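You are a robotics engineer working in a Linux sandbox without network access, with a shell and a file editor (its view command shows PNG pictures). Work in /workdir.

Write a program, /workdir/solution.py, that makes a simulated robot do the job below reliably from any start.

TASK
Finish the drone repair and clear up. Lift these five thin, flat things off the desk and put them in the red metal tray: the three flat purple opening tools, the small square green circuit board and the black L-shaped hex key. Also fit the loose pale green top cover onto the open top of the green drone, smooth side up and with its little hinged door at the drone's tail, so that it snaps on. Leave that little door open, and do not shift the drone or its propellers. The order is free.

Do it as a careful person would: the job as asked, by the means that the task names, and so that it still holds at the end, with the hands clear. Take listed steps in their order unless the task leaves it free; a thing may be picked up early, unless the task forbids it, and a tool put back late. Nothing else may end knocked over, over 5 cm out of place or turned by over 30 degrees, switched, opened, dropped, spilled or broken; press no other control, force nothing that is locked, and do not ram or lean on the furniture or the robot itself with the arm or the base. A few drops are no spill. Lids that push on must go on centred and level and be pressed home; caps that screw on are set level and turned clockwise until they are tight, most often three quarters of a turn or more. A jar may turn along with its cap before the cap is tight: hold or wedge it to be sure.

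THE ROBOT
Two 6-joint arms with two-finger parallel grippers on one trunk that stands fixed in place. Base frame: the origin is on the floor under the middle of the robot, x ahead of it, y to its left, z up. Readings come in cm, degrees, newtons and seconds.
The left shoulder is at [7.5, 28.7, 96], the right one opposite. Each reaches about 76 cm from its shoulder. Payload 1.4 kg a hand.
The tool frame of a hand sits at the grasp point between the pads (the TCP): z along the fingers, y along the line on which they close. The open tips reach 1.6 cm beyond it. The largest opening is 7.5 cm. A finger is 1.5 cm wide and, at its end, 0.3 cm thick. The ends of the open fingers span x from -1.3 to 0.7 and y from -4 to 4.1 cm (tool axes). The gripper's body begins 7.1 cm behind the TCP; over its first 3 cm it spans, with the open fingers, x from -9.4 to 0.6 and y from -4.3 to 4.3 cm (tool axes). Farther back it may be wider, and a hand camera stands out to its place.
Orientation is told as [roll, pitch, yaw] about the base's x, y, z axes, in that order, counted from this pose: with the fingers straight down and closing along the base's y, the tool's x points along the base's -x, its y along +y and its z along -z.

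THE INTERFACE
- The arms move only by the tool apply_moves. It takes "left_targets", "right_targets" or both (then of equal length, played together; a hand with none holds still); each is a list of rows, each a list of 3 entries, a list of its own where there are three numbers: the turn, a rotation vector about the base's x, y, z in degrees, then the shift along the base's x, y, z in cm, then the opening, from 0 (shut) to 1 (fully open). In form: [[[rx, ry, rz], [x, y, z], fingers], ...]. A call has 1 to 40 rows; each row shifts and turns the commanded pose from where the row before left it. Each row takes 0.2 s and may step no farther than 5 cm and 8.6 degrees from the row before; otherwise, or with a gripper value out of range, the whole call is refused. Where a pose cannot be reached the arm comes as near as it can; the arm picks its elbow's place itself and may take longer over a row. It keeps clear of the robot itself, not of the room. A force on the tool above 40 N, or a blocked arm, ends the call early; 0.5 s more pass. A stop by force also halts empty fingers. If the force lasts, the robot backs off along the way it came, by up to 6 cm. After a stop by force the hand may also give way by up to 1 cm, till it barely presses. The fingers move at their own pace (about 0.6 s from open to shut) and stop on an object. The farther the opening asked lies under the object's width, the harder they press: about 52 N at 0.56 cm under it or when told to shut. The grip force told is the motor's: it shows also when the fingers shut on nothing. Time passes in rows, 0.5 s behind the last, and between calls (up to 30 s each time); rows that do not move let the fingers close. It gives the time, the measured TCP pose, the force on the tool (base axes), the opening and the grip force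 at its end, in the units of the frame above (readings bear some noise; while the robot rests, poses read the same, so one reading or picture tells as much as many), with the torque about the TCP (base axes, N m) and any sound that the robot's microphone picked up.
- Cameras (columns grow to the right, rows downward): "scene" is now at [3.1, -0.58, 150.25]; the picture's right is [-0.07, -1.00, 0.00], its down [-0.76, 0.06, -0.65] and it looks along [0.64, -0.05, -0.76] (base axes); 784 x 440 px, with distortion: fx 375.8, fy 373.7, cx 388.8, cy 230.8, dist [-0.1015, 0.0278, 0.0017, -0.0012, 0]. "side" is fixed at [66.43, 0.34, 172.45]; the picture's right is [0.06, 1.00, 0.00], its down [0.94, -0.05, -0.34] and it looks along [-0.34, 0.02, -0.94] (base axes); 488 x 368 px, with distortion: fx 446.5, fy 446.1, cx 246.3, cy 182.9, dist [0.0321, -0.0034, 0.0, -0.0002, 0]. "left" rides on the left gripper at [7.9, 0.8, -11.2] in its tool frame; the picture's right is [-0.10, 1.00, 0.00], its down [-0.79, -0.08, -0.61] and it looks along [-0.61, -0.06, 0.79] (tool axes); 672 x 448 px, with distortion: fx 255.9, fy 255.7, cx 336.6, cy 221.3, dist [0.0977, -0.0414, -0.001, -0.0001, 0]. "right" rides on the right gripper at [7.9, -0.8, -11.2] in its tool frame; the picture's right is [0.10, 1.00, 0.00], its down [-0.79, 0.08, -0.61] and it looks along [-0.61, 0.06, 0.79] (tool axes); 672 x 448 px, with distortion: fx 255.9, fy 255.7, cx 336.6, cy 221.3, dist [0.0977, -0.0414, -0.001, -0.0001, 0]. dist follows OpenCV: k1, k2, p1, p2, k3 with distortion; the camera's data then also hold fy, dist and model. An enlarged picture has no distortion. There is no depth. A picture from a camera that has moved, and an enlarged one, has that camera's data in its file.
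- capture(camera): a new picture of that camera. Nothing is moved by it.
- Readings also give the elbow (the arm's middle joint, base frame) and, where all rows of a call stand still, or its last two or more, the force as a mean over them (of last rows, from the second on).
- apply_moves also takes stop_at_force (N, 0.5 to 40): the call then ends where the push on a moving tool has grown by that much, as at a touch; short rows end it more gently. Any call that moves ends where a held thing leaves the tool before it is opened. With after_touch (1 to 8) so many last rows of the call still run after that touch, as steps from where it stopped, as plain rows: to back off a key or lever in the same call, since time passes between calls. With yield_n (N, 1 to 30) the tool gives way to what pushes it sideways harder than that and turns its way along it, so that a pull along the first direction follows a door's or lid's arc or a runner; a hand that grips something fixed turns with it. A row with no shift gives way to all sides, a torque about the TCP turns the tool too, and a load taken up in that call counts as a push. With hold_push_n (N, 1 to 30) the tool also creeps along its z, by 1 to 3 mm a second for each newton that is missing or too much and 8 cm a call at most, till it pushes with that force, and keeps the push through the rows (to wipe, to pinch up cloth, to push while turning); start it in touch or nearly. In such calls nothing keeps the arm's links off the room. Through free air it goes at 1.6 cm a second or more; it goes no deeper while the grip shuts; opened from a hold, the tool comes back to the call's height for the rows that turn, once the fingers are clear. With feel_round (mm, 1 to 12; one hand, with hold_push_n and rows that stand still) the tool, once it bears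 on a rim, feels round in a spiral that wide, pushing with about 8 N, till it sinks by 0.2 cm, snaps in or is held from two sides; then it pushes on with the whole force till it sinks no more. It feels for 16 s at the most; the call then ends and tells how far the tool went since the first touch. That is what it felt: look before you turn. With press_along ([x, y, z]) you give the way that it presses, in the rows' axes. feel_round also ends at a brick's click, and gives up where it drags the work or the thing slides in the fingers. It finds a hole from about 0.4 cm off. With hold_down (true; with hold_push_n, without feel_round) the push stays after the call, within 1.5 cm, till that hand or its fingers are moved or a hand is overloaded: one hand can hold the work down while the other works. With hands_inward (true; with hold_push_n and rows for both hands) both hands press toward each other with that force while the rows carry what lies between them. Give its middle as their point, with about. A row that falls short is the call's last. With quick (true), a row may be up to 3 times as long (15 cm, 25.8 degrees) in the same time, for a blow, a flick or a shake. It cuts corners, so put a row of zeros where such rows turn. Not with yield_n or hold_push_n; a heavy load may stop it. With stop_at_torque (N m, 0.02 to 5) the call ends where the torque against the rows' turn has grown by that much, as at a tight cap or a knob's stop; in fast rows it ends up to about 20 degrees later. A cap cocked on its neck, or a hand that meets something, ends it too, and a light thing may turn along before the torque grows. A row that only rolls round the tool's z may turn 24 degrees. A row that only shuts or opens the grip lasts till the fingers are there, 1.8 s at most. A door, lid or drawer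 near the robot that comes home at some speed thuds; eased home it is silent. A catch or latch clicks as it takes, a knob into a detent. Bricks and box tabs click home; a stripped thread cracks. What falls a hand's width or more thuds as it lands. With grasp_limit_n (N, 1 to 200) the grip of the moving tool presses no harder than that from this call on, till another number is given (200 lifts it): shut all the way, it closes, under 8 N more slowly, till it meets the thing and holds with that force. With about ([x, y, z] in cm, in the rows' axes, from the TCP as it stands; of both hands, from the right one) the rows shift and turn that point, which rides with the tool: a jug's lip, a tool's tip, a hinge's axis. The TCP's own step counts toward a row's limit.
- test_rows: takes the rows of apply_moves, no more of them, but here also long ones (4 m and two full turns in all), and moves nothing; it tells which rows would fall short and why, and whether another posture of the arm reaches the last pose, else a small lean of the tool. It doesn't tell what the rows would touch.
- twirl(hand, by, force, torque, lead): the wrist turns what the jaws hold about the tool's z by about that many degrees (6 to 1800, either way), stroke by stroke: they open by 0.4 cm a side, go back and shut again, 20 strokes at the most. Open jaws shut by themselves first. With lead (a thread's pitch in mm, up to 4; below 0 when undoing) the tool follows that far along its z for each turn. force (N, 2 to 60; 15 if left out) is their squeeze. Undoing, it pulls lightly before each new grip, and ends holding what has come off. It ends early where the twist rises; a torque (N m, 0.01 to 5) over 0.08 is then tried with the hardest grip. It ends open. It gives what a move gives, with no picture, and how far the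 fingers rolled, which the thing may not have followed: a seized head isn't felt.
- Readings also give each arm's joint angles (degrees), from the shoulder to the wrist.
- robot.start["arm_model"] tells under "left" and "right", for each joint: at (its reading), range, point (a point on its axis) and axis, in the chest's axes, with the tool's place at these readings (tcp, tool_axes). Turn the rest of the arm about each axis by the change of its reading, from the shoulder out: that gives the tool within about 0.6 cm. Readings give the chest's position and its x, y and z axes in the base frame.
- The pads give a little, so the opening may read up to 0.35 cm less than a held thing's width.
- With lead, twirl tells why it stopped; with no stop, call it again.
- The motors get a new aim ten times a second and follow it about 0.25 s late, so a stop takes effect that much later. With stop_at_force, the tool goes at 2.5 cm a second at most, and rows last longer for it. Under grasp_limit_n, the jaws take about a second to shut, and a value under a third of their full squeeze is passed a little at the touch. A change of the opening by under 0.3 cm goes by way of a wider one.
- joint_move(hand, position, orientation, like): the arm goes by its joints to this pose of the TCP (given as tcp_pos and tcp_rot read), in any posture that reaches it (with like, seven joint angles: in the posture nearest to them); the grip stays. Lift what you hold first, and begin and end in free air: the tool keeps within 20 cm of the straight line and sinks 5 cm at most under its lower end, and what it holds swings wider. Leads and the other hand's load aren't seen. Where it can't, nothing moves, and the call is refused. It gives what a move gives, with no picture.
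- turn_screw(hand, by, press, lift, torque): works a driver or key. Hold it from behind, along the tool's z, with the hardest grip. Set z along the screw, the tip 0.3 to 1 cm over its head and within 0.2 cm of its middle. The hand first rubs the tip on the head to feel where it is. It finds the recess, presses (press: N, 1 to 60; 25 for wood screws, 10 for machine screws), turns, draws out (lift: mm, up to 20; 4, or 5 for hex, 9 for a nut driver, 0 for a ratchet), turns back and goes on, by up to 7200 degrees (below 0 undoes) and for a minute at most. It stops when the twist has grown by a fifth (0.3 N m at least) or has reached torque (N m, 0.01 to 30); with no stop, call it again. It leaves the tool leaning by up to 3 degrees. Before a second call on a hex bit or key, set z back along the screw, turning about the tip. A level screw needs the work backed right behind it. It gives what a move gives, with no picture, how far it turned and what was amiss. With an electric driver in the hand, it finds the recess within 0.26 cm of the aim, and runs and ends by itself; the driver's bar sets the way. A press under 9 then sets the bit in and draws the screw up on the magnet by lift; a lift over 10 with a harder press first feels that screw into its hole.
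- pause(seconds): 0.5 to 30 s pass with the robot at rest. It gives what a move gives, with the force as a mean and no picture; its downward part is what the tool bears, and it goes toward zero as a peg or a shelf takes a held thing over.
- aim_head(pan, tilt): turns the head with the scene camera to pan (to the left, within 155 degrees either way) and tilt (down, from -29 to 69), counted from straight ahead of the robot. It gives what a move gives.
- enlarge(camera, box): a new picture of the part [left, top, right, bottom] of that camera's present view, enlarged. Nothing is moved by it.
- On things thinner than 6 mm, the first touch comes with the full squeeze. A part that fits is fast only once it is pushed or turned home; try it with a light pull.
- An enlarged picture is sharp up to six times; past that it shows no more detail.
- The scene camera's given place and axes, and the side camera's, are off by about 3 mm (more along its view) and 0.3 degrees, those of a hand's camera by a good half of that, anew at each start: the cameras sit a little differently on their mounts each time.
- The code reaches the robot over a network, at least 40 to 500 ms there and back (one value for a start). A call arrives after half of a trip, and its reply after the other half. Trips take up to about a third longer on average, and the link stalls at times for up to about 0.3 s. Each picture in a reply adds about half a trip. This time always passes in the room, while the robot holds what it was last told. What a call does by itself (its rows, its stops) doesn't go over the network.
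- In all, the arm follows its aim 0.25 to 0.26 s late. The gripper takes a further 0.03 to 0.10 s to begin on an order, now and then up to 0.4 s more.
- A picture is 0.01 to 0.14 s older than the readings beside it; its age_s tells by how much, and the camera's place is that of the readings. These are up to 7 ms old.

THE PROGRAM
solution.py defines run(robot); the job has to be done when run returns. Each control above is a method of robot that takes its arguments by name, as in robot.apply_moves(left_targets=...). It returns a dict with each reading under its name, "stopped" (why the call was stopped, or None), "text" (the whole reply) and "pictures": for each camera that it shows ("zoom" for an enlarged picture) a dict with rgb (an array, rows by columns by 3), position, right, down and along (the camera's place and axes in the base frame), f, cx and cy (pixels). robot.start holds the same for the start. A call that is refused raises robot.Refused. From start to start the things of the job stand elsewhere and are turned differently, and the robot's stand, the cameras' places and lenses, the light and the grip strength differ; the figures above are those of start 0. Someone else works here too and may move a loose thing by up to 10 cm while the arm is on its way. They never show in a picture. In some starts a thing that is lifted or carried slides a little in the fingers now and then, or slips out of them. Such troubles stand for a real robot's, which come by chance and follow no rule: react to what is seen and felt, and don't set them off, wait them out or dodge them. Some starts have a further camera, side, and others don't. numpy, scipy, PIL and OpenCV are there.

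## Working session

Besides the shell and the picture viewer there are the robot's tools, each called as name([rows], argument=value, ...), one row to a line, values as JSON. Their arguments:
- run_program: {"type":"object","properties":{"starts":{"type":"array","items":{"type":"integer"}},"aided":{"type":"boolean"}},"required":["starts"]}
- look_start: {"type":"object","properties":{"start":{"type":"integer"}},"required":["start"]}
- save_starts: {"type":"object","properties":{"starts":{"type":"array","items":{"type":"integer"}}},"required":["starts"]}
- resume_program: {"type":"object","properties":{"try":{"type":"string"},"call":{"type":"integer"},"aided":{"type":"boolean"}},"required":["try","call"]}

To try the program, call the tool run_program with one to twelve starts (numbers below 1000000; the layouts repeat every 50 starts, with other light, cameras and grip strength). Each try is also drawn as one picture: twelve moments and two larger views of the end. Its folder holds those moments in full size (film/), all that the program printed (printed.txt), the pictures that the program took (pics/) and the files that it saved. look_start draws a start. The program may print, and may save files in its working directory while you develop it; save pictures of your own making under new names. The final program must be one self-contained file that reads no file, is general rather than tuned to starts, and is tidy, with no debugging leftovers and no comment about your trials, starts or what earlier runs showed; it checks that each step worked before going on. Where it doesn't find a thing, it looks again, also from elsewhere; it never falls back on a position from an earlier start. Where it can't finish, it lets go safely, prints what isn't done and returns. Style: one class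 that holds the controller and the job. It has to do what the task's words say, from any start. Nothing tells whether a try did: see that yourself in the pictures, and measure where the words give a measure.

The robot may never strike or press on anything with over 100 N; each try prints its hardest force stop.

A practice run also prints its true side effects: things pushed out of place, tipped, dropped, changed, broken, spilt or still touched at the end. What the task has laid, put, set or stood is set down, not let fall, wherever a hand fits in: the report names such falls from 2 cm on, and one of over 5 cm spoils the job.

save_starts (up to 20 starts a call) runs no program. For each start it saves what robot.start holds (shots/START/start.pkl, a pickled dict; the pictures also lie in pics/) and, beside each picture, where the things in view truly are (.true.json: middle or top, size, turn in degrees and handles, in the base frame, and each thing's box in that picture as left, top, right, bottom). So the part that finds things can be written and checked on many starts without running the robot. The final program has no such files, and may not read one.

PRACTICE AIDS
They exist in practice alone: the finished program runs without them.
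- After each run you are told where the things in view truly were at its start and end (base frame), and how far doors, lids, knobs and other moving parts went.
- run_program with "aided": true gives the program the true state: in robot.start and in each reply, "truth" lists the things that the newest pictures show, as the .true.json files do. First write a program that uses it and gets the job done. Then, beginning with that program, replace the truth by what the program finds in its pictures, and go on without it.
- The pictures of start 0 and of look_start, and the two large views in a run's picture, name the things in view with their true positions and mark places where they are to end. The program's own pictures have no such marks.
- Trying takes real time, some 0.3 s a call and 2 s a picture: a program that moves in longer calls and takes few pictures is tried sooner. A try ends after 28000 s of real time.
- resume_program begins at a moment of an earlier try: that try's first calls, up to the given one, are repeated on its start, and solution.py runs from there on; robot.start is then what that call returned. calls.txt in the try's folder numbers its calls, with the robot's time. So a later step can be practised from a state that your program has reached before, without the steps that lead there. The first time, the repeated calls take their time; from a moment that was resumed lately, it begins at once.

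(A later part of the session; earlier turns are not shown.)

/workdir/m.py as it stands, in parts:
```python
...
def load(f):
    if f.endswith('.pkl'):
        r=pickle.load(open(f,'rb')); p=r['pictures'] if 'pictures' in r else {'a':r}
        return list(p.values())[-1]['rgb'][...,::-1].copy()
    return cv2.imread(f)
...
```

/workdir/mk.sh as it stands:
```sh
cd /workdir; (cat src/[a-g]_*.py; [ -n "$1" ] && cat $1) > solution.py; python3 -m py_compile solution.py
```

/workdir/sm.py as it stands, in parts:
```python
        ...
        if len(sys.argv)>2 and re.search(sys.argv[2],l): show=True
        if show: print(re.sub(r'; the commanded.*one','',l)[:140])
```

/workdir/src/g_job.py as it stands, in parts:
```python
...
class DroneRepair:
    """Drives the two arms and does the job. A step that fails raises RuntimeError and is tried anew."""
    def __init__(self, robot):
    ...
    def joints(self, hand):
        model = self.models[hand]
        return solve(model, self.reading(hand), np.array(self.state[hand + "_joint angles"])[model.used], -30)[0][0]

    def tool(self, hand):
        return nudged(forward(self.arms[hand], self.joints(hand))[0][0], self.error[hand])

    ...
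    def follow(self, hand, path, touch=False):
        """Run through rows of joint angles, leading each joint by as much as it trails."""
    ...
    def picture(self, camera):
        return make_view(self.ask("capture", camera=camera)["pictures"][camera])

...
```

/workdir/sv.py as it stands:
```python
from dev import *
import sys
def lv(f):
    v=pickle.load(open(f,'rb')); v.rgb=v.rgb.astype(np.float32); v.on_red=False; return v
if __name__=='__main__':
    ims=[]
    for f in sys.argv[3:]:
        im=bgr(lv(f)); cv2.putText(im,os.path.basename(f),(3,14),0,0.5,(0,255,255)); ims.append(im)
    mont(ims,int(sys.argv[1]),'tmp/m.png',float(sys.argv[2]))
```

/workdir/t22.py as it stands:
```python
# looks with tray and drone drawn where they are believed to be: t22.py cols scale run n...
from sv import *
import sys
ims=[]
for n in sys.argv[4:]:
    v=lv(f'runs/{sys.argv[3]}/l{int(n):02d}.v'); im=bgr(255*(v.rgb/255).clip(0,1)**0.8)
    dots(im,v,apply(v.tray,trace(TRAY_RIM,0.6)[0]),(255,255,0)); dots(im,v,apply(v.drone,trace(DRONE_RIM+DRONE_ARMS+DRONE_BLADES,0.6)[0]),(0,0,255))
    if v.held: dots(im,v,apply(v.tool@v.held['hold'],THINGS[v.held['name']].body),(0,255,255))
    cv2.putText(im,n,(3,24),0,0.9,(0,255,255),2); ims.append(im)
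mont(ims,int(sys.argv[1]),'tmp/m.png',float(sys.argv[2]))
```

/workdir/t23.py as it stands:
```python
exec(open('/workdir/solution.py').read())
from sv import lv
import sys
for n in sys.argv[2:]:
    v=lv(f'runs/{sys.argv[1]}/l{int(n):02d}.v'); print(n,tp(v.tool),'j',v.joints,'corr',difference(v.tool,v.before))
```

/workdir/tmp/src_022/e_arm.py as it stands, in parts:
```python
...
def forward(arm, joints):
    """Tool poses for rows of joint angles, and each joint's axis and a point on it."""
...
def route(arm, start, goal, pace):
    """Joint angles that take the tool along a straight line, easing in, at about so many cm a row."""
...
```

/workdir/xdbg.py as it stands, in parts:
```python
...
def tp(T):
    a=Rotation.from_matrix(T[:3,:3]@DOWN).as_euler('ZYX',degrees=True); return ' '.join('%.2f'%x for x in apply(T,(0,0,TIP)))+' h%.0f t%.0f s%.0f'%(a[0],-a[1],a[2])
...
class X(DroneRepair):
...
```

```bash
cd /workdir; cut -c1-150 runs/025_start7/log.txt | sed 's/; the commanded.*//' | head -90
```

```text
   8 L00 stock tray 0.74 [50.15 -3.53 74.98 | 0.0 0.4 12.2]
   8 L00 stock drone 0.87 [42.46 12.54 74.99 | -0.0 -0.3 -160.2]
   8 L00 stock case opener 1.00 [46.15 -17.37 75.00 | 0.0 0.0 -85.1]
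   8 L00 stock board 0.97 [48.30 -39.28 75.00 | 0.0 0.0 41.3]
   8 L00 stock wedge 0.97 [54.25 -14.90 75.00 | 0.0 0.0 30.1]
   8 L00 stock pry tool 0.95 [53.83 -25.79 75.00 | 0.0 0.0 85.4]
   8 L00 stock hex key 0.82 [40.38 -22.20 75.00 | 0.0 0.0 87.6]
   8 L00 stock cover 0.72 [46.78 29.56 75.00 | -0.0 -0.0 -87.1]
   8 L00 plan hex key right 40.43 -21.08 75.00 h-92 t-0 s0 op2.3 cost 1.0/2.1 -> 49.77 -4.13 75.20 h150 t-0 s0
  46 L02 spot hex key 0.80 [40.41 -22.20 75.00 | 0.0 0.0 87.6]
  52 L03 spot hex key 0.83 [40.36 -22.21 75.00 | 0.0 0.0 87.0]
  58 L03 touch hex key [40.61 -21.06 76.31 | 179.5 0.0 87.1]
  61 L03 shut hex key 0.50 [40.45 -21.10 76.31 | 180.0 -0.3 87.3]
  61 L04 hold hex key 0.85 [0.03 -0.00 -0.00 | -0.0 -0.0 -1.1]
  64 L05 hold hex key 0.84 [-0.03 0.03 0.00 | -0.0 0.0 -0.3]
  76 L06 hold hex key 0.96 [0.10 -0.02 0.00 | -0.0 -0.0 1.4]
  76 L06 tray 0.80 [-0.08 0.06 -0.01 | 0.0 -0.0 0.1]
  76 L06 berth 1.17 [49.78 -4.97 76.80 | 180.0 0.0 -30.0]
  81 L07 hold hex key 0.96 [0.04 -0.07 -0.00 | -0.0 -0.0 0.6]
  81 L07 tray 0.79 [0.00 0.02 -0.01 | 0.0 -0.0 -0.0]
  90 L08 in tray hex key 0.92 [0.01 0.09 -0.46 | -0.2 0.1 -1.2]
  90 L08 plan wedge right 52.28 -16.03 75.06 h30 t10 s0 op3.5 cost 1.1/2.8 -> 47.95 -4.26 75.76 h45 t10 s0
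 100 L09 spot wedge 0.97 [54.25 -15.03 75.00 | 0.0 0.0 29.8]
 108 L10 spot wedge 0.97 [54.23 -15.06 75.00 | 0.0 0.0 29.7]
 114 L10 touch wedge [52.23 -16.28 76.34 | -179.9 10.6 -150.2]
 116 L10 shut wedge 1.60 [52.16 -16.08 76.32 | 179.9 10.8 -150.3]
 116 L11 hold wedge 1.04 [-0.03 -0.11 0.00 | -0.0 -0.0 -2.7]
 119 L12 hold wedge 1.00 [-0.04 -0.02 0.00 | 0.0 0.0 0.1]
 122 L13 hold wedge 1.32 [-0.72 0.06 0.01 | 0.0 -0.1 4.8]
 122 L13 tray 0.93 [0.10 -0.05 0.02 | -0.0 -0.1 0.1]
 122 L13 berth 1.89 [48.10 -4.78 77.28 | -180.0 10.0 -135.0]
 127 L14 hold wedge 1.13 [0.47 0.06 0.00 | 0.0 0.0 -3.7]
 127 L14 tray 0.97 [0.00 -0.00 0.01 | 0.0 -0.1 0.0]
 135 L15 in tray wedge 0.92 [0.36 0.13 -0.73 | 0.0 -0.0 -1.9]
 135 L15 plan pry tool right 53.95 -24.27 75.06 h85 t10 s0 op2.5 cost 1.3/3.4 -> 52.04 -3.37 76.28 h45 t20 s-0
 143 L16 spot pry tool 0.93 [53.95 -25.88 75.00 | 0.0 0.0 85.1]
 151 L17 spot pry tool 0.93 [53.95 -25.88 75.00 | 0.0 0.0 85.0]
 158 L17 touch pry tool [54.03 -24.69 76.45 | 179.8 9.9 -94.8]
 160 L17 shut pry tool 0.82 [54.03 -24.69 76.44 | 180.0 10.0 -94.9]
 160 L18 hold pry tool 0.95 [0.11 -0.11 0.00 | -0.0 0.0 0.8]
 162 L18 EVENT None stopped in row 2 (right hand): the force on the tool passed its limit at 40 N (the readings are from after the stop); the commande
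 162 L18 SETBACK the right arm stopped in row 2 (right hand): the force on the tool passed its limit at 40 N (the readings are from after the stop); t
 180 L19 stock tray 0.74 [50.15 -3.53 74.98 | 0.0 0.4 12.2]
 180 L19 stock drone 0.87 [42.46 12.54 74.99 | -0.0 -0.3 -160.2]
 180 L19 stock case opener 1.00 [46.15 -17.37 75.00 | 0.0 0.0 -85.1]
 180 L19 stock board 0.97 [48.30 -39.27 75.00 | 0.0 0.0 41.2]
 180 L19 stock pry tool 0.96 [54.40 -26.00 75.00 | 0.0 0.0 90.0]
 180 L19 stock cover 0.71 [46.78 29.56 75.00 | -0.0 -0.0 -87.1]
 180 L19 plan case opener right 46.30 -19.07 75.00 h95 t-0 s0 op4.0 cost 1.2/4.1 -> 48.37 -2.38 76.10 h-75 t-0 s0
 208 L20 spot case opener 0.84 [46.24 -17.49 75.00 | 0.0 0.0 -85.2]
 214 L21 spot case opener 0.85 [46.24 -17.49 75.00 | 0.0 0.0 -85.8]
 221 L21 touch case opener [46.53 -19.26 76.34 | -179.4 0.1 -86.2]
 222 L21 shut case opener 2.09 [46.11 -19.30 76.29 | 179.6 0.1 -86.2]
 222 L22 hold case opener 0.91 [0.16 0.36 0.00 | 0.0 0.0 -0.0]
 225 L23 hold case opener 0.98 [-0.03 -0.07 0.00 | -0.0 0.0 0.2]
 231 L23 EVENT None stopped in row 17 (right hand): the held thing left the tool
 231 L23 SETBACK the right arm stopped in row 17 (right hand): the held thing left the tool
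 238 L23 stock tray 0.74 [50.15 -3.53 74.98 | 0.0 0.4 12.2]
 238 L23 stock drone 0.87 [42.47 12.54 74.99 | -0.0 -0.3 -160.1]
 238 L23 stock board 0.97 [48.31 -39.27 75.00 | 0.0 0.0 41.4]
 238 L23 stock pry tool 0.96 [54.40 -26.00 75.00 | 0.0 0.0 90.0]
 238 L23 stock case opener 0.73 [48.68 -10.40 75.00 | 0.0 0.0 -157.7]
 238 L23 stock cover 0.71 [46.78 29.56 75.00 | -0.0 -0.0 -87.1]
 238 L23 plan board right 48.50 -39.10 75.06 h41 t10 s0 op6.2 cost 1.1/4.4 -> 50.74 -3.49 76.49 h90 t20 s0
 269 L24 spot board 0.96 [48.33 -39.46 75.00 | 0.0 0.0 41.4]
 276 L25 spot board 0.95 [48.31 -39.47 75.00 | 0.0 0.0 42.0]
 282 L25 touch board [48.30 -39.59 76.37 | -180.0 10.0 -137.9]
 284 L25 shut board 4.32 [48.31 -39.51 76.35 | 179.9 10.2 -138.4]
 284 L26 hold board 0.88 [-0.24 -0.18 0.00 | -0.0 -0.0 -1.3]
 286 L27 hold board 0.86 [-0.05 0.02 -0.00 | 0.0 0.0 0.1]
 291 L28 hold board 1.03 [-0.07 0.29 0.01 | 0.9 -0.1 5.9]
 291 L28 tray 0.81 [-0.03 0.08 -0.05 | -0.0 0.0 -0.2]
 291 L28 berth 3.37 [50.16 -3.85 77.76 | 180.0 20.0 -90.0]
 298 L29 hold board 1.11 [-0.16 0.04 0.03 | 0.0 0.0 0.1]
 298 L29 tray 0.90 [-0.01 0.02 -0.04 | 0.1 0.0 -0.1]
 308 L30 in tray board 0.78 [0.68 -0.75 -1.29 | -1.2 10.1 -7.5]
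 321 L32 drone 0.94 [42.54 12.53 74.78 | -0.2 -0.4 -160.2]
 321 L32 plan cover left SLIDE 47.10 31.10 76.30 h93 t-0 s0 by [4.5  7.79 0.  ]
 330 L33 spot cover 0.89 [46.71 29.62 74.78 | -0.3 0.5 -87.7]
 337 L34 spot cover 0.78 [46.71 29.63 74.80 | -0.0 0.1 -87.7]
 348 L34 drag [4.5  7.79 0.  ] [4.93 7.93 0.  ] 47.31 31.11 76.57 h92 t-0 s-0 -> 52.24 38.99 76.71 h92 t-2 s-1 lag [-0.88  2.09  0.98 -2.38  3.16 -0.4
 350 L35 spot cover 0.94 [48.54 36.40 74.80 | -0.0 -0.0 -121.8]
 350 L35 plan cover left 49.51 37.20 75.00 h58 t-0 s0 op7.2 cost 1.0/5.0 -> 42.84 12.29 78.25 h20 t-3 s1
 355 L36 spot cover 0.91 [48.63 36.41 74.73 | 0.4 -0.1 -121.8]
 362 L37 spot cover 0.89 [48.63 36.41 74.80 | -0.3 -0.0 -121.7]
 368 L37 touch cover [49.27 37.14 76.79 | 180.0 -0.2 -121.7]
 370 L37 shut cover 5.43 [49.31 37.15 76.79 | -179.9 -0.4 -121.8]
 370 L38 hold cover 0.87 [0.02 -0.07 0.00 | -1.0 -0.5 0.4]
 373 L39 hold cover 0.84 [0.02 0.03 -0.04 | -0.6 -0.7 0.1]
 379 L40 hold cover 0.80 [-0.02 -0.04 0.00 | 0.3 0.2 0.1]
```

```bash
cd /workdir && cut -c1-150 runs/025_start7/log.txt | sed 's/; the commanded.*//' | sed -n '91,150p' | grep -v "stock drone"; grep -n "" runs/025_start7/calls.txt | awk -F'[: ]+' '{print}' | sed -n '78,88p' | cut -c1-260
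```

```text
 379 L40 arms 0.85
 385 L41 hold cover 0.82 [0.01 0.01 0.04 | 0.4 0.3 -0.2]
 385 L41 arms 0.87
 390 L41 down False [ 0.07 -0.11 -0.2 ]
 392 L41 down False [ 0.06 -0.09 -0.24]
 392 L41 down False [ 0.04 -0.08 -0.23]
 394 L41 down False [ 0.06 -0.07 -0.23]
 400 L42 seated 0.78 False [0.03 -0.07 -0.20 | 1.8 -1.1 1.4]
 410 L42 down False [-0.04  0.04 -0.03]
 411 L42 down False [-0.03  0.07 -0.04]
 412 L42 down False [-0.04  0.09 -0.02]
 413 L42 down False [-0.04  0.09 -0.03]
 414 L42 EVENT snap None 42.00 12.26 79.76 h-26 t0 s-0
 414 L42 down True [-0.11  0.13 -0.05]
 417 L43 seated 0.71 True [-0.17 -0.01 0.02 | 1.1 0.6 1.6]
 417 L43 plan pry tool right 54.40 -26.10 75.00 h90 t-0 s0 op2.5 cost 1.0/5.3 -> 50.68 -3.83 76.40 h150 t-0 s0
 431 L44 spot pry tool 0.96 [54.40 -26.00 75.00 | 0.0 0.0 90.0]
 438 L45 spot pry tool 0.98 [54.50 -25.98 75.00 | 0.0 0.0 90.0]
 445 L45 touch pry tool [54.40 -26.14 76.30 | -179.8 -0.1 -90.2]
 447 L45 shut pry tool 0.36 [54.30 -26.15 76.28 | 179.9 -0.2 -90.5]
 447 L46 hold pry tool 0.55 [0.26 0.00 0.00 | -0.0 0.0 0.5]
 450 L47 hold pry tool 0.53 [0.26 -0.00 0.00 | -0.0 -0.0 0.4]
 455 L48 hold pry tool -0.00 [0.00 0.00 0.00 | 0.0 0.0 0.0]
 455 L48 tray 0.90 [-0.04 -0.01 -0.01 | 0.1 -0.1 0.4]
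 455 L48 berth 4.55 [48.36 -4.07 78.27 | 180.0 10.0 -38.0]
 462 L49 hold pry tool -0.04 [-0.05 -0.01 0.01 | 0.1 -0.0 0.3]
 462 L49 tray 0.82 [0.01 0.05 -0.01 | 0.1 -0.1 -0.0]
 474 L50 in tray pry tool 0.76 [-0.44 -0.31 -1.03 | -1.9 9.9 -10.3]
 474 L50 plan case opener right SLIDE 48.13 -10.63 75.40 h-68 t-0 s0 by [-0.69 -3.94  0.  ]
 490 L51 spot case opener 0.58 [48.80 -8.99 75.00 | 0.0 0.0 -149.5]
 490 L51 plan case opener right 48.48 -9.18 75.06 h30 t10 s-3 op4.0 cost 6.5/11.6 -> 47.59 -3.77 76.91 h-75 t10 s0
 499 L52 spot case opener 0.96 [48.52 -16.76 75.00 | -180.0 0.0 175.0]
 499 L52 plan case opener right 47.82 -16.70 75.00 h-5 t-0 s0 op4.0 cost 1.0/6.1 -> 47.51 -3.45 76.80 h-75 t-0 s0
 506 L53 spot case opener 0.62 [48.61 -16.63 75.00 | 180.0 0.0 177.9]
 516 L54 spot case opener 0.63 [48.62 -16.63 75.00 | -180.0 0.0 177.6]
 524 L54 touch case opener [47.86 -16.56 76.37 | -180.0 -0.2 177.7]
 530 L54 shut case opener 2.26 [47.98 -16.32 76.38 | 179.4 0.2 177.5]
 530 L55 hold case opener 0.44 [-0.30 0.11 0.00 | -0.0 0.0 -2.7]
 535 L56 hold case opener 0.38 [-0.17 0.06 -0.00 | 0.0 -0.0 -1.5]
 542 L57 hold case opener 1.14 [0.08 0.35 -0.00 | 0.3 0.0 9.6]
 542 L57 tray 0.00 [0.00 0.00 -0.00 | 0.0 -0.0 -0.0]
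 542 L57 SETBACK the tray is no longer where it was
 562 L58 stock tray 0.78 [49.28 -11.09 74.98 | 0.0 0.3 6.8]
 562 L58 stock case opener 0.50 [49.13 -17.11 75.00 | -180.0 0.0 -174.5]
 588 L59 search case opener 0.63 [48.97 -17.15 75.00 | 0.0 0.0 -175.6]
 588 L59 SETBACK there is no way to get at the case opener
 601 L59 stock tray 0.79 [49.28 -11.09 74.99 | 0.0 0.3 6.8]
 601 L59 stock case opener 0.49 [49.14 -17.11 75.00 | -180.0 0.0 -174.6]
 627 L60 search case opener 0.63 [48.98 -17.15 75.00 | 0.0 0.0 -175.6]
 627 L60 SETBACK there is no way to get at the case opener
 638 L60 stock tray 0.79 [49.28 -11.09 74.99 | 0.0 0.3 6.8]
 638 L60 stock case opener 0.49 [49.14 -17.11 75.00 | -180.0 0.0 -174.4]
78:78 154.1 s apply_moves
79:79 155.1 s apply_moves
80:80 156.1 s apply_moves
81:81 158.0 s apply_moves
82:82 159.6 s apply_moves
83:83 159.7 s capture
84:84 162.0 s apply_moves
85:85 163.1 s apply_moves
86:86 164.2 s apply_moves
87:87 165.2 s apply_moves
88:88 165.3 s capture
```

View /workdir/runs/025_start7/film.png

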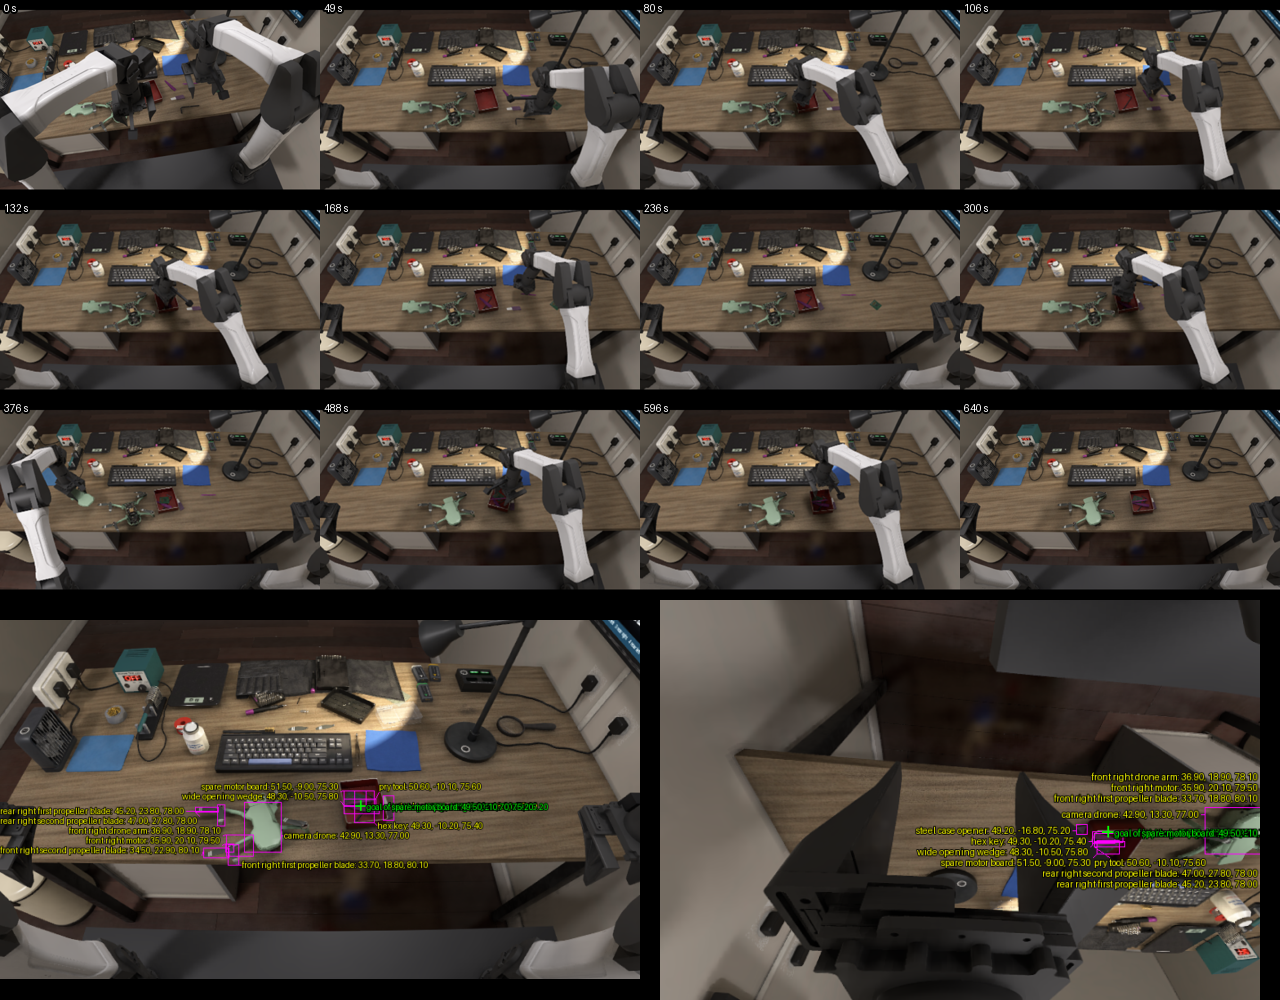

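```bash
cd /workdir && python3 t22.py 2 0.9 025_start7 18 50 51 52; python3 t23.py 025_start7 17 18 50 51 52; grep -n "" runs/025_start7/calls.txt | awk '$2>470 && $2<502' | cut -c1-100; ls runs/025_start7 | head -30 | tr '\n' ' '
```

```text
17 54.17 -24.32 77.22 h85 t10 s-0 j [  7.42  56.64  63.23  56.89  78.44 -75.63] corr [ 0.11  0.02  0.11  0.07 -0.28 -0.06]
18 54.03 -24.44 74.86 h85 t10 s0 j [  7.34  58.79  64.71  53.64  78.44 -75.98] corr [-0.02 -0.02 -0.   -0.06  0.17 -0.02]
50 48.41 -3.80 82.18 h142 t10 s-1 j [  32.46   58.59   47.43   75.69   78.14 -108.2 ] corr [ 0.03 -0.14 -0.07 -0.    0.08 -0.16]
51 48.10 -10.38 79.77 h-67 t-0 s1 j [18.94 49.78 70.73 58.37 87.66 87.98] corr [ 0.09  0.22  0.02  0.19 -0.27  0.29]
52 48.54 -9.44 79.79 h30 t9 s-2 j [26.58 51.91 65.91 51.58 90.06 -1.8 ] corr [ 0.06 -0.19  0.04  0.17  0.58 -0.48]
262:262 470.8 s apply_moves
263:263 472.4 s apply_moves
264:264 473.6 s apply_moves
265:265 473.7 s capture
266:266 488.2 s apply_moves
267:267 490.0 s apply_moves
268:268 490.1 s capture
269:269 499.0 s apply_moves
270:270 499.1 s capture
calls.txt chart00.v chart19.v chart23.v chart58.v chart59.v chart60.v film film.png l01.v l02.v l03.v l04.v l05.v l06.v l07.v l08.v l09.v l10.v l11.v l12.v l13.v l14.v l15.v l16.v l17.v l18.v l19.v l20.v l21.v 
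```

View /workdir/tmp/m.png

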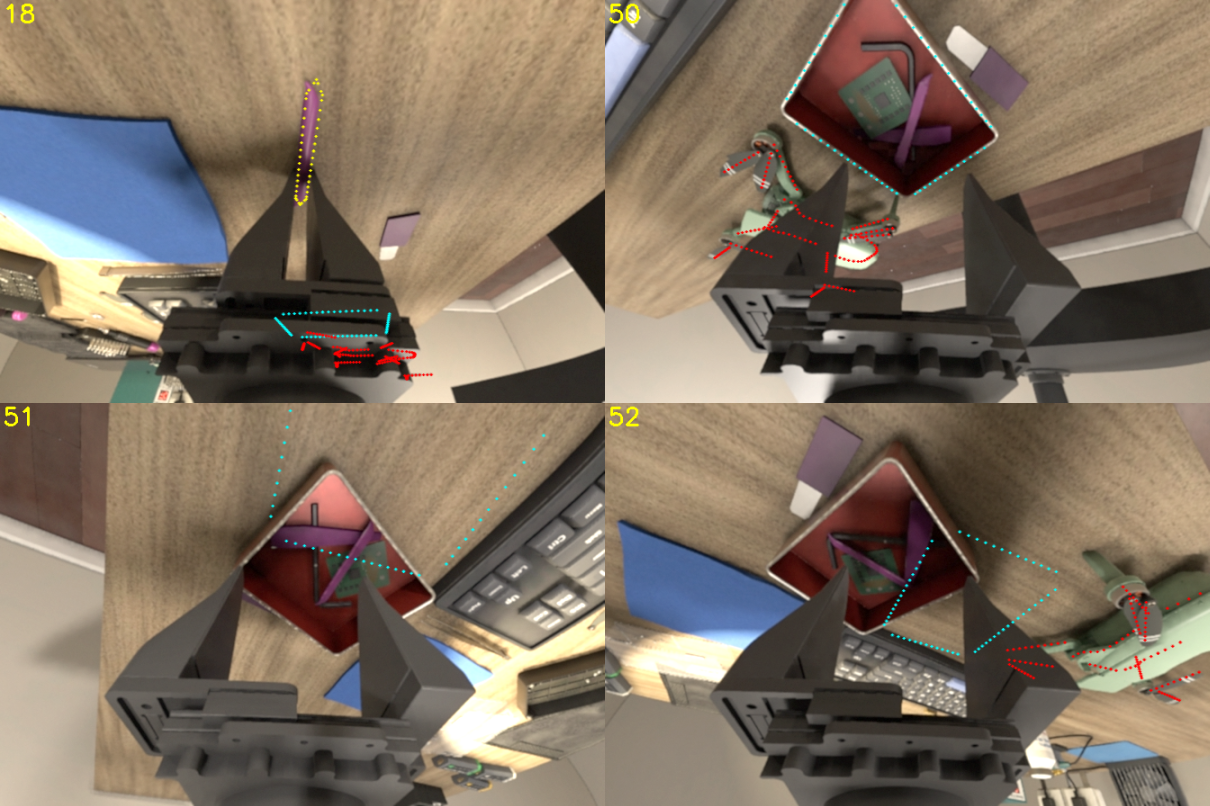

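```bash
cd /workdir && ls runs/025_start7/film runs/025_start7/pics | head -30 | tr '\n' ' '; cat t23.py; python3 - <<'E'
import cv2,glob
f=sorted(glob.glob('/workdir/runs/025_start7/film/*'))
print(f[9]); im=cv2.imread(f[9]); print(im.shape)
h,w=im.shape[:2]
cv2.imwrite('/workdir/tmp/m.png',cv2.resize(im[int(h*.15):int(h*.7),int(w*.35):int(w*.8)],None,fx=2.5,fy=2.5,interpolation=cv2.INTER_CUBIC))
E
```

```text
runs/025_start7/film: 00_0s.png 01_49s.png 02_80s.png 03_106s.png 04_132s.png 05_168s.png 06_236s.png 07_300s.png 08_376s.png 09_488s.png 10_596s.png 11_640s.png  runs/025_start7/pics: 000_left.json 000_left.png 000_right.json 000_right.png 000_scene.json 000_scene.png 000_side.json 000_side.png 005_scene.json 005_scene.png 006_zoom.json 006_zoom.png 007_zoom.json 007_zoom.png 008_zoom.json exec(open('/workdir/solution.py').read())
from sv import lv
import sys
for n in sys.argv[2:]:
    v=lv(f'runs/{sys.argv[1]}/l{int(n):02d}.v'); print(n,tp(v.tool),'j',v.joints,'corr',difference(v.tool,v.before))
/workdir/runs/025_start7/film/09_488s.png
(400, 640, 3)
```

View /workdir/tmp/m.png

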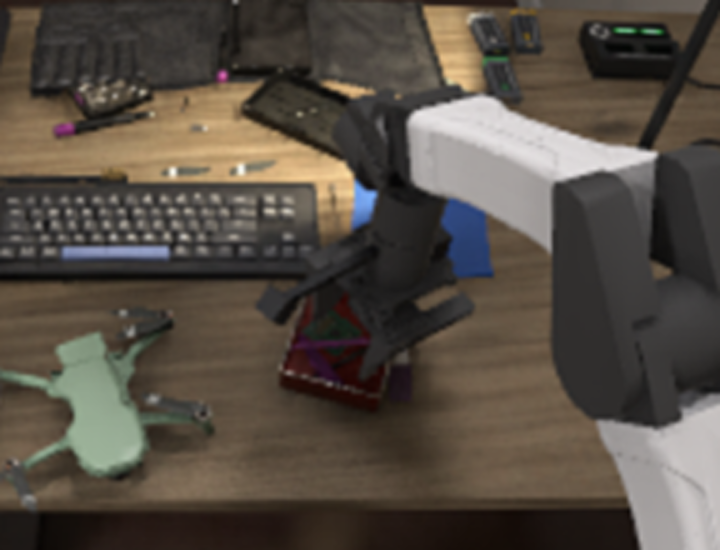

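```bash
cd /workdir && cat xbase.py | head -30; cat > x12.py <<'E'

def run(robot):
    import pickle
    st=pickle.load(open('/workdir/shots/7/start.pkl','rb')) if 0 else None
    print([k for k in robot.start])
    s=X.__new__(X)
    robot.start.setdefault('arm_model',ARM); robot.start.setdefault('chest position',CHEST)
    DroneRepair.__init__(s,robot); s.state=robot.pause(seconds=0.5); h='right'
    q=s.joints(h); print(q, tp(s.tool(h)))
    goal=forward(s.models[h],np.array([18.94,49.78,70.73,58.37,87.66,87.98]))[0][0]
    path=route(s.models[h],q,goal,3.5)
    T=forward(s.models[h],path)[0]
    for k in range(0,len(path),4):
        s.follow(h,path[k:k+4]); j=min(k+3,len(path)-1)
        print(k,tp(T[j]),'|',tp(s.tool(h)),s.joints(h)-path[j],s.state[h+'_force'])
    s.picture('right')
E
python3 - <<'E'
import pickle
st=pickle.load(open('/workdir/shots/7/start.pkl','rb'))
open('/workdir/x12.py','a').write('\nARM=%r\nCHEST=%r\n'%(st['arm_model'],st['chest position']))
E
cat xdbg.py x12.py > tmp/xx.py; sh mk.sh tmp/xx.py; python3 -c "import solution"
```

```text
import pickle
np.set_printoptions(precision=2,suppress=True,linewidth=170)
def pp(T): return np.r_[T[:3,3],Rotation.from_matrix(T[:3,:3]).as_euler('xyz',degrees=True)]
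class X(DroneRepair):
    n=0
    def save(s,name,v):
        w=SimpleNamespace(**{k:x for k,x in vars(v).items() if k!='grain'}); w.rgb=v.rgb.clip(0,255).astype(np.uint8); pickle.dump(w,open(name+'.v','wb'))
    def look(s,h,name=None):
        v=super().look(h); s.n+=1; v.tool=s.tool(h)
        s.save('l%02d_%s'%(s.n,name or ''),v)
        if not v.located: print('NOT LOCATED',name)
        return v
    def show(s,h,msg=''):
        T=s.tool(h); st=s.state
        print(msg,T[:3,3],Rotation.from_matrix(T[:3,:3]@DOWN).as_euler('xyz',degrees=True).round(1),'F',st[h+'_force'],'w',st[h+'_grip_width'],st[h+'_grasp_force'],st['stopped'] or '',s.extra())
    def extra(s):
        return [(k,v) for k,v in s.state.items() if not k.startswith(('left','right','chest','head p','stopped','text','truth','pictures')) and k!='t'] or ''
    def send(s,*a,**k):
        super().send(*a,**k)
        if s.extra(): print('   EXTRA',s.extra())
    def settle(s,h,goal,tol=0.08,n=4):
        for i in range(n):
            s.line(h,goal,1)
            if np.linalg.norm(difference(goal,s.tool(h))[:3])<tol: break
    def truth(s,cam,v,P,names):
        P=np.array(P); u=project(v,P); r=s.robot.enlarge(camera=cam,box=[int(x) for x in(*(u-[70,40]),*(u+[70,40]))])
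        for t in r.get('truth',[]):
            if t['name'] in names: print('  T',{k:x for k,x in t.items() if k not in('box','size','shut_open','moves')})
```

resume_program(try="025_start7", call=265)

```text
start 7: the program ran to its end; ended at 483 s after 7 calls; force stops 0; side effects: none; picture: runs/026_start7/film.png
truly, at the start (base frame, cm): hex key middle [39.0, -21.7, 75.2], turned 87.0 degrees; red battery tray top [50.4, -3.1, 75.2], turned 102.0 degrees; wide opening wedge middle [54.5, -14.5, 75.2], turned -56.0 degrees; pry tool middle [54.1, -25.5, 75.2], turned -10.0 degrees; steel case opener middle [46.3, -17.0, 75.2], turned -173.0 degrees; spare motor board middle [48.5, -39.0, 75.1], turned 131.0 degrees; camera drone middle [42.8, 13.1, 77.0], turned 107.0 degrees; front left motor middle [41.7, 3.2, 79.5], turned to -0.0 degrees (shut 0.0, open 360.0); front left second propeller blade middle [42.1, 6.2, 80.2], turned to 0.0 degrees (shut 0.0, open 360.0); front left first propeller blade middle [42.3, 5.3, 80.0], turned to 0.0 degrees (shut 0.0, open 360.0); drone camera middle [36.8, 10.6, 77.1], turned to 0.0 degrees (shut 0.0, open -85.0); front left drone arm middle [41.7, 4.6, 78.1], turned to 0.0 degrees (shut 0.0, open 100.0); front right first propeller blade middle [33.6, 18.5, 80.1], turned to -0.0 degrees (shut 0.0, open 360.0); front right motor middle [35.8, 19.8, 79.5], turned to 0.0 degrees (shut 0.0, open 360.0); front right drone arm middle [36.8, 18.7, 78.1], turned to 0.0 degrees (shut 0.0, open 100.0); front right second propeller blade middle [34.3, 22.6, 80.1], turned to -0.0 degrees (shut 0.0, open 360.0)
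truly, at the end (base frame, cm): hex key middle [50.3, -2.8, 75.4], turned -30.0 degrees; red battery tray top [50.4, -3.1, 75.2], turned 102.0 degrees; wide opening wedge middle [50.1, -2.5, 75.7], turned -43.0 degrees; pry tool middle [54.0, -25.6, 75.2], turned -13.0 degrees; steel case opener middle [46.3, -17.0, 75.2], turned -173.0 degrees; spare motor board middle [48.5, -39.0, 75.1], turned 131.0 degrees; camera drone middle [42.9, 13.3, 77.0], turned 107.0 degrees; red battery tray middle [50.4, -3.1, 76.7], turned 102.0 degrees; front left motor middle [41.7, 3.4, 79.5], turned to -0.0 degrees (shut 0.0, open 360.0); right key middle [63.0, -7.4, 77.0], slid to -0.0 (shut 0.0, open 0.3); down key middle [63.0, -5.5, 77.0], slid to -0.0 (shut 0.0, open 0.3); front left drone arm middle [41.7, 4.9, 78.1], turned to 0.0 degrees (shut 0.0, open 100.0); left key middle [63.0, -3.6, 77.0], slid to -0.0 (shut 0.0, open 0.3); front left first propeller blade middle [42.3, 5.5, 80.0], turned to -0.3 degrees (shut 0.0, open 360.0); front left second propeller blade middle [42.2, 6.5, 80.2], turned to -0.3 degrees (shut 0.0, open 360.0); up key middle [64.9, -5.5, 77.0], slid to -0.0 (shut 0.0, open 0.3)
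truly, parts that move: front left motor turns from 0 (shut) to 360 (open) degrees: -0 at the start, -0 to -0 on the way, -0 at the end; front left second propeller blade turns from 0 (shut) to 360 (open) degrees: 0 at the start, -0.3 to 0 on the way, -0.3 at the end; front left first propeller blade turns from 0 (shut) to 360 (open) degrees: 0 at the start, -0.3 to 0 on the way, -0.3 at the end; drone camera turns from 0 (shut) to -85 (open) degrees: 0 at the start, 0 to 0.1 on the way, 0.1 at the end; front left drone arm turns from 0 (shut) to 100 (open) degrees: 0 at the start, 0 to 0.1 on the way, 0 at the end; front right first propeller blade turns from 0 (shut) to 360 (open) degrees: -0 at the start, -0 to 0.2 on the way, 0.2 at the end; front right motor turns from 0 (shut) to 360 (open) degrees: 0 at the start, -0.2 to 0 on the way, -0.2 at the end; front right drone arm turns from 0 (shut) to 100 (open) degrees: 0 at the start, 0 to 0.1 on the way, 0 at the end
['stopped', 'text', 't', 'left_tcp_pos', 'left_tcp_rot', 'left_force', 'left_ft_torque', 'left_grip_width', 'left_grasp_force', 'left_joint angles', 'left_elbow', 'right_tcp_pos', 'right_tcp_rot', 'right_force', 'right_ft_torque', 'right_grip_width', 'right_grasp_force', 'right_joint angles', 'right_elbow', 'chest position', 'chest axes', 'head pan, tilt', 'taken', 'pictures', 'arm_model']
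[ 18.45  73.96  14.09  87.55  86.76 -10.33] 52.70 -14.17 84.21 h29 t5 s2
0 49.91 -13.17 81.73 h-5 t-1 s3 | 49.81 -13.13 81.59 h-5 t-1 s3 [0.08 0.15 0.07 0.03 0.03 0.12] [-5.8, -1.1, -1.7]
4 49.97 -11.49 81.71 h-34 t-1 s3 | 50.15 -11.42 81.98 h-34 t-0 s4 [ 0.06  0.27 -1.17  0.69  0.15  0.03] [13.8, 4.5, 0.0]
8 49.02 -10.56 80.85 h-56 t-2 s2 | 49.01 -10.51 80.75 h-56 t-2 s2 [ 0.13  0.1   0.   -0.1   0.17  0.06] [12.4, 3.6, -1.7]
12 48.51 -10.07 80.39 h-68 t-2 s1 | 48.55 -10.01 80.44 h-67 t-2 s1 [ 0.17  0.26 -0.66  0.5   0.28 -0.15] [3.8, 0.4, -1.4]
16 48.45 -10.00 80.33 h-69 t-2 s1 | 48.34 -10.09 80.22 h-69 t-2 s1 [-0.02 -0.25  0.69 -0.44  0.1  -0.02] [5.2, 1.2, 0.0]
```

```bash
cd /workdir && cut -c1-140 runs/025_start12/log.txt | sed 's/; the commanded.*//' | grep -v "stock \(drone\|cover\)" | awk '$1>240' | head -64
```

```text
 245 L20 in tray wedge 1.05 [-0.12 -0.20 -0.75 | -1.1 -10.4 5.3]
 245 L20 plan case opener right 53.22 -17.29 75.15 h100 t20 s0 op4.0 cost 1.6/4.1 -> 50.59 4.52 76.49 h15 t30 s0
 252 L21 spot case opener 0.92 [54.29 -8.72 75.00 | 0.0 0.0 96.3]
 252 L21 plan case opener right 54.19 -7.83 75.22 h96 t30 s-3 op4.0 cost 3.2/5.3 -> 50.60 4.42 75.95 h0 t30 s0
 258 L22 spot case opener 0.93 [54.29 -8.68 75.00 | 0.0 0.0 96.5]
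 266 L23 spot case opener 0.86 [54.30 -8.70 75.00 | 0.0 0.0 96.7]
 274 L23 touch case opener [54.18 -8.57 76.56 | -176.7 30.1 -83.5]
 276 L23 shut case opener 2.02 [53.88 -8.50 76.46 | -177.9 30.5 -84.1]
 276 L24 hold case opener 0.95 [0.35 0.31 -0.01 | 0.0 0.0 2.6]
 280 L25 hold case opener 1.33 [-0.03 -0.08 0.00 | 0.0 0.0 0.9]
 289 L26 hold case opener 0.86 [0.03 -0.16 0.00 | -0.0 0.0 1.3]
 289 L26 tray 0.68 [-0.01 0.00 0.03 | 0.1 0.1 -0.3]
 289 L26 berth 2.06 [49.75 4.07 77.21 | -180.0 30.0 -180.0]
 297 L27 hold case opener 0.87 [0.05 -0.01 0.00 | 0.0 0.1 1.8]
 297 L27 tray 0.77 [0.02 0.01 0.02 | 0.1 -0.0 0.1]
 310 L28 in tray case opener 0.69 [-0.27 -0.08 -0.44 | -2.7 -0.0 -7.9]
 310 L28 plan board right 53.56 -32.10 75.15 h70 t20 s0 op6.2 cost 1.6/5.8 -> 50.57 4.52 76.73 h15 t30 s0
 318 L29 spot board 0.95 [53.54 -32.65 75.00 | 0.0 0.0 69.9]
 325 L30 spot board 0.94 [53.55 -32.65 75.00 | 0.0 0.0 69.9]
 332 L30 touch board [53.75 -32.94 76.43 | -179.3 20.3 -109.9]
 335 L30 shut board 4.27 [53.75 -32.83 76.39 | -179.4 20.8 -110.0]
 335 L31 hold board 0.64 [0.11 -0.22 -0.00 | -0.0 0.0 -1.4]
 338 L32 hold board 0.72 [0.06 -0.01 -0.00 | -0.0 0.0 -0.4]
 345 L33 hold board 0.78 [-0.06 0.12 0.01 | 0.1 -0.0 0.8]
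 345 L33 tray 0.70 [-0.01 0.01 0.00 | 0.0 -0.0 0.3]
 345 L33 berth 4.38 [49.28 3.68 77.85 | 180.0 30.0 -165.0]
 351 L34 hold board 0.73 [-0.25 0.17 0.04 | 0.2 0.0 1.3]
 351 L34 tray 0.70 [-0.01 0.15 0.02 | -0.3 -0.1 -0.5]
 361 L35 in tray board 0.80 [0.31 -0.12 -1.33 | -1.0 10.0 -3.1]
 376 L37 drone 0.92 [39.89 19.08 74.84 | -0.6 0.2 -4.4]
 376 L37 plan cover left SLIDE 47.05 36.48 76.30 h-87 t-0 s0 by [2.   3.46 0.  ]
 384 L38 spot cover 0.83 [46.66 34.88 74.85 | -0.4 0.0 -87.9]
 393 L39 spot cover 0.87 [46.66 34.88 74.87 | -0.4 -0.3 -87.8]
 402 L39 drag [2.   3.46 0.  ] [2.27 3.4  0.  ] 47.08 36.50 76.17 h-88 t-0 s0 -> 49.36 39.89 76.22 h-88 t0 s1 lag [-0.85  2.04  1.17 -1.74 -
 406 L40 spot cover 0.89 [48.58 37.77 74.87 | 0.0 -0.4 -88.4]
 406 L40 plan cover left 48.94 39.23 75.22 h-88 t30 s0 op7.2 cost 2.4/4.6 -> 39.49 19.48 78.46 h-4 t32 s-2
 410 L41 spot cover 0.87 [48.57 37.73 74.89 | -0.6 -0.2 -88.3]
 419 L42 spot cover 0.74 [48.55 37.88 74.98 | -0.4 -1.0 -88.5]
 427 L42 touch cover [48.87 40.18 76.51 | 179.8 29.9 91.3]
 429 L42 shut cover 5.25 [48.84 40.21 76.50 | 179.9 30.0 91.6]
 429 L43 hold cover 0.76 [-0.04 0.02 0.23 | -0.8 -3.9 -0.5]
 433 L44 hold cover 0.75 [0.01 -0.07 0.02 | -0.0 -0.4 -0.6]
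 442 L45 hold cover 0.69 [0.00 0.07 0.03 | 0.4 -0.1 0.8]
 442 L45 arms 0.67
 450 L46 hold cover 0.74 [0.05 -0.08 0.02 | -0.2 -0.3 -0.7]
 450 L46 arms 0.73
 465 L47 seated 0.78 False [-0.02 0.05 0.00 | -0.1 2.2 0.1]
 477 L47 down False [ 0.1   0.01 -0.01]
 478 L47 down False [ 0.21 -0.03 -0.13]
 479 L47 down False [ 0.22 -0.01 -0.17]
 481 L47 down False [ 0.21 -0.02 -0.23]
 482 L47 down False [ 0.22 -0.04 -0.25]
 484 L47 down False [ 0.23 -0.01 -0.26]
 485 L47 down False [ 0.22 -0.06 -0.28]
 486 L47 EVENT snap None 40.92 18.90 79.44 h-18 t1 s-0
 486 L47 down True [ 0.23 -0.06 -0.32]
 490 L48 seated 0.75 True [0.04 0.03 0.02 | 0.4 -0.2 -0.1]
 490 L48 plan pry tool right 42.20 -16.62 75.15 h67 t20 s0 op2.5 cost 1.6/6.7 -> 50.17 4.69 77.21 h75 t30 s0
 502 L49 spot pry tool 0.95 [42.07 -16.95 75.00 | 0.0 0.0 66.6]
 512 L50 spot pry tool 0.95 [42.08 -16.98 75.00 | 0.0 0.0 66.2]
 520 L50 touch pry tool [41.95 -17.15 76.44 | 179.9 19.8 -114.2]
 523 L50 shut pry tool 0.57 [42.12 -17.06 76.43 | 179.8 20.1 -114.6]
 523 L51 hold pry tool 0.79 [0.41 0.08 -0.00 | 0.0 0.0 3.0]
 526 L52 hold pry tool 0.44 [0.15 0.03 0.00 | 0.0 -0.0 -1.3]
```

```bash
cd /workdir && cut -c1-140 runs/025_start17/log.txt | sed 's/; the commanded.*//' | awk '$1>330' | grep -v "search" | head -90
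```

```text
 334 L28 in tray board 0.67 [0.24 -0.14 -0.68 | -1.2 -9.7 5.2]
 350 L30 drone 0.92 [39.48 9.25 74.92 | -0.4 0.4 -83.0]
 350 L30 plan cover left SLIDE 47.77 26.45 76.29 h-88 t-0 s0 by [3.  5.2 0. ]
 357 L31 spot cover 0.91 [47.39 24.91 74.91 | -0.2 0.0 -88.1]
 366 L32 spot cover 0.85 [47.40 24.91 74.93 | -0.4 -0.3 -88.0]
 378 L32 drag [3.  5.2 0. ] [3.08 5.12 0.  ] 48.10 26.52 76.49 h-88 t0 s1 -> 51.20 31.64 76.54 h-88 t0 s1 lag [-0.88  2.41  1.16 -1.73  0.29
 382 L33 spot cover 0.87 [50.04 29.68 74.95 | -0.2 -0.3 -88.5]
 382 L33 plan cover left 50.40 31.14 75.22 h-89 t30 s0 op7.2 cost 2.4/6.4 -> 39.78 9.71 78.46 h-82 t32 s-2
 386 L34 spot cover 0.85 [50.03 29.67 74.95 | -0.6 -0.2 -88.6]
 395 L35 spot cover 0.73 [50.01 29.84 75.03 | -0.2 -0.9 -88.7]
 403 L35 touch cover [50.37 32.10 76.63 | 179.8 30.2 91.3]
 406 L35 shut cover 5.29 [50.48 32.02 76.64 | 179.8 30.4 91.4]
 406 L36 hold cover 0.72 [0.21 -0.09 0.19 | -0.2 -3.2 -0.4]
 409 L37 hold cover 0.71 [0.02 -0.02 0.01 | 0.2 -0.3 -0.5]
 416 L38 hold cover 0.73 [0.02 -0.03 0.04 | 0.0 -0.1 -0.2]
 416 L38 arms 0.68
 424 L39 hold cover 0.75 [-0.01 -0.02 0.02 | 0.3 -0.3 -0.1]
 424 L39 arms 0.65
 441 L40 seated 0.78 False [-0.18 0.38 -0.13 | 0.6 -1.5 1.5]
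 453 L40 down False [ 0.1   0.11 -0.05]
 455 L40 down False [ 0.17  0.14 -0.24]
 456 L40 down False [ 0.24  0.27 -0.28]
 457 L40 down False [ 0.28  0.24 -0.32]
 459 L40 down False [ 0.25  0.28 -0.33]
 460 L40 down False [ 0.26  0.27 -0.33]
 461 L40 down False [ 0.28  0.28 -0.37]
 463 L40 down False [ 0.27  0.31 -0.37]
 464 L40 down False [ 0.3   0.28 -0.39]
 465 L40 down False [ 0.31  0.28 -0.41]
 467 L40 down False [ 0.31  0.28 -0.42]
 468 L40 down False [ 0.33  0.27 -0.43]
 471 L41 seated 0.75 False [-0.20 0.37 -0.11 | -0.9 -2.7 1.7]
 471 L41 SETBACK the cover has not snapped on
 480 L41 stock tray 0.84 [52.41 -7.17 74.99 | -0.1 -0.1 97.4]
 480 L41 stock wedge 0.98 [44.15 -17.08 75.00 | 0.0 0.0 -169.5]
 480 L41 stock pry tool 0.95 [55.70 -22.33 75.00 | 0.0 0.0 169.8]
 480 L41 stock cover 0.83 [39.95 8.60 78.33 | -0.0 -0.0 -77.6]
 480 L41 plan wedge right 46.43 -16.65 75.15 h10 t20 s0 op3.5 cost 2.5/6.9 -> 54.05 -6.12 76.55 h60 t20 s0
 503 L42 spot wedge 0.97 [44.07 -17.16 75.00 | 0.0 0.0 -169.6]
 511 L43 spot wedge 0.97 [44.03 -17.17 75.00 | 0.0 0.0 -169.4]
 516 L43 touch wedge [45.87 -16.95 76.48 | -180.0 20.4 -169.6]
 518 L43 shut wedge 1.61 [46.01 -16.90 76.51 | 179.8 20.6 -169.8]
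 518 L44 hold wedge 0.95 [0.07 -0.11 0.00 | -0.0 -0.0 0.6]
 522 L45 hold wedge 0.95 [0.01 0.03 0.00 | 0.0 0.0 -0.8]
 527 L46 hold wedge 1.07 [0.15 0.05 -0.00 | 0.0 0.0 0.6]
 527 L46 tray 0.88 [0.01 0.07 0.04 | -0.1 0.0 -0.1]
 527 L46 berth 4.60 [52.88 -5.44 77.90 | -180.0 20.0 -120.0]
 533 L47 hold wedge 0.54 [-0.07 0.46 -0.00 | -0.0 0.0 0.4]
 533 L47 tray 0.94 [-0.00 -0.02 0.02 | -0.1 0.0 0.0]
 546 L48 in tray wedge 0.89 [-0.87 0.88 -0.77 | 0.1 0.2 6.7]
 546 L48 plan pry tool right 56.02 -22.39 75.15 h-10 t20 s-0 op2.5 cost 1.6/5.7 -> 54.25 -8.10 76.55 h60 t20 s0
 554 L49 spot pry tool 0.94 [55.63 -22.34 75.00 | 0.0 0.0 169.7]
 565 L50 spot pry tool 0.95 [55.64 -22.36 75.00 | 0.0 0.0 169.4]
 573 L50 touch pry tool [55.78 -22.30 76.49 | 179.5 20.7 169.2]
 575 L50 shut pry tool 0.75 [55.82 -22.43 76.49 | 179.8 21.0 169.1]
 575 L51 hold pry tool 0.92 [-0.03 -0.07 -0.00 | 0.0 0.0 -0.3]
 578 L52 hold pry tool 0.92 [0.04 0.00 0.00 | -0.0 -0.0 0.3]
 584 L53 hold pry tool 0.89 [0.23 0.02 -0.00 | 0.1 -0.0 5.2]
 584 L53 tray 0.98 [0.02 0.00 -0.00 | -0.0 0.1 -0.0]
 584 L53 berth 4.48 [54.25 -8.96 78.04 | -180.0 30.0 -128.0]
 592 L54 hold pry tool 0.65 [0.05 -0.12 0.01 | -0.3 0.0 1.8]
 592 L54 tray 0.98 [0.02 -0.01 -0.01 | 0.1 0.0 -0.0]
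 604 L55 in tray pry tool 0.76 [1.74 0.50 -0.63 | -4.4 -9.9 17.0]
 617 L56 seated 0.77 False [-0.18 0.36 -0.01 | -0.3 -3.5 1.5]
 628 L56 down False [ 0.02 -0.08 -0.18]
 629 L56 down False [-0.05 -0.1  -0.35]
 630 L56 down False [-0.05 -0.1  -0.36]
 632 L56 down False [-0.04 -0.09 -0.38]
 633 L56 down False [-0.05 -0.08 -0.39]
 634 L56 down False [-0.02 -0.1  -0.39]
 636 L56 down False [-0.02 -0.04 -0.41]
 637 L56 down False [-0.   -0.06 -0.42]
 638 L56 down False [-0.02 -0.04 -0.43]
 640 L56 down False [ 0.01 -0.07 -0.44]
 641 L56 down False [-0.01 -0.05 -0.46]
 643 L56 down False [ 0.01 -0.11 -0.48]
 646 L57 seated 0.80 False [-0.17 0.36 -0.16 | 0.6 -1.5 2.1]
 646 L57 plan cover left 40.03 10.07 78.49 h-78 t20 s0
 652 L58 spot cover 0.72 [39.83 8.42 78.08 | -2.3 -4.9 -81.4]
 652 L58 plan cover left 40.01 9.91 78.30 h-81 t30 s-0
 656 L59 spot cover 0.74 [39.83 8.38 78.07 | -2.1 -5.1 -81.5]
 663 L60 spot cover 0.63 [39.81 8.54 78.08 | -2.0 -5.3 -81.4]
 670 L60 touch cover [39.90 10.92 79.68 | 179.8 29.9 98.5]
 673 L60 shut cover 5.26 [39.86 10.92 79.67 | -180.0 29.9 98.6]
 673 L61 hold cover 0.76 [0.10 -0.04 0.16 | -0.4 -3.1 0.7]
 676 L62 hold cover 0.82 [0.01 0.04 0.07 | 0.2 -0.7 -0.0]
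 687 L63 SETBACK the left hand has fallen short
 695 L64 EVENT None stopped in row 4 (left hand): the force on the tool passed its limit at 40 N (the readings are from after the stop); the
 717 L65 stock tray 0.83 [52.43 -7.17 74.99 | -0.1 -0.1 97.4]
 717 L65 stock cover 0.54 [52.48 31.03 75.00 | 0.0 -0.0 -89.2]
```

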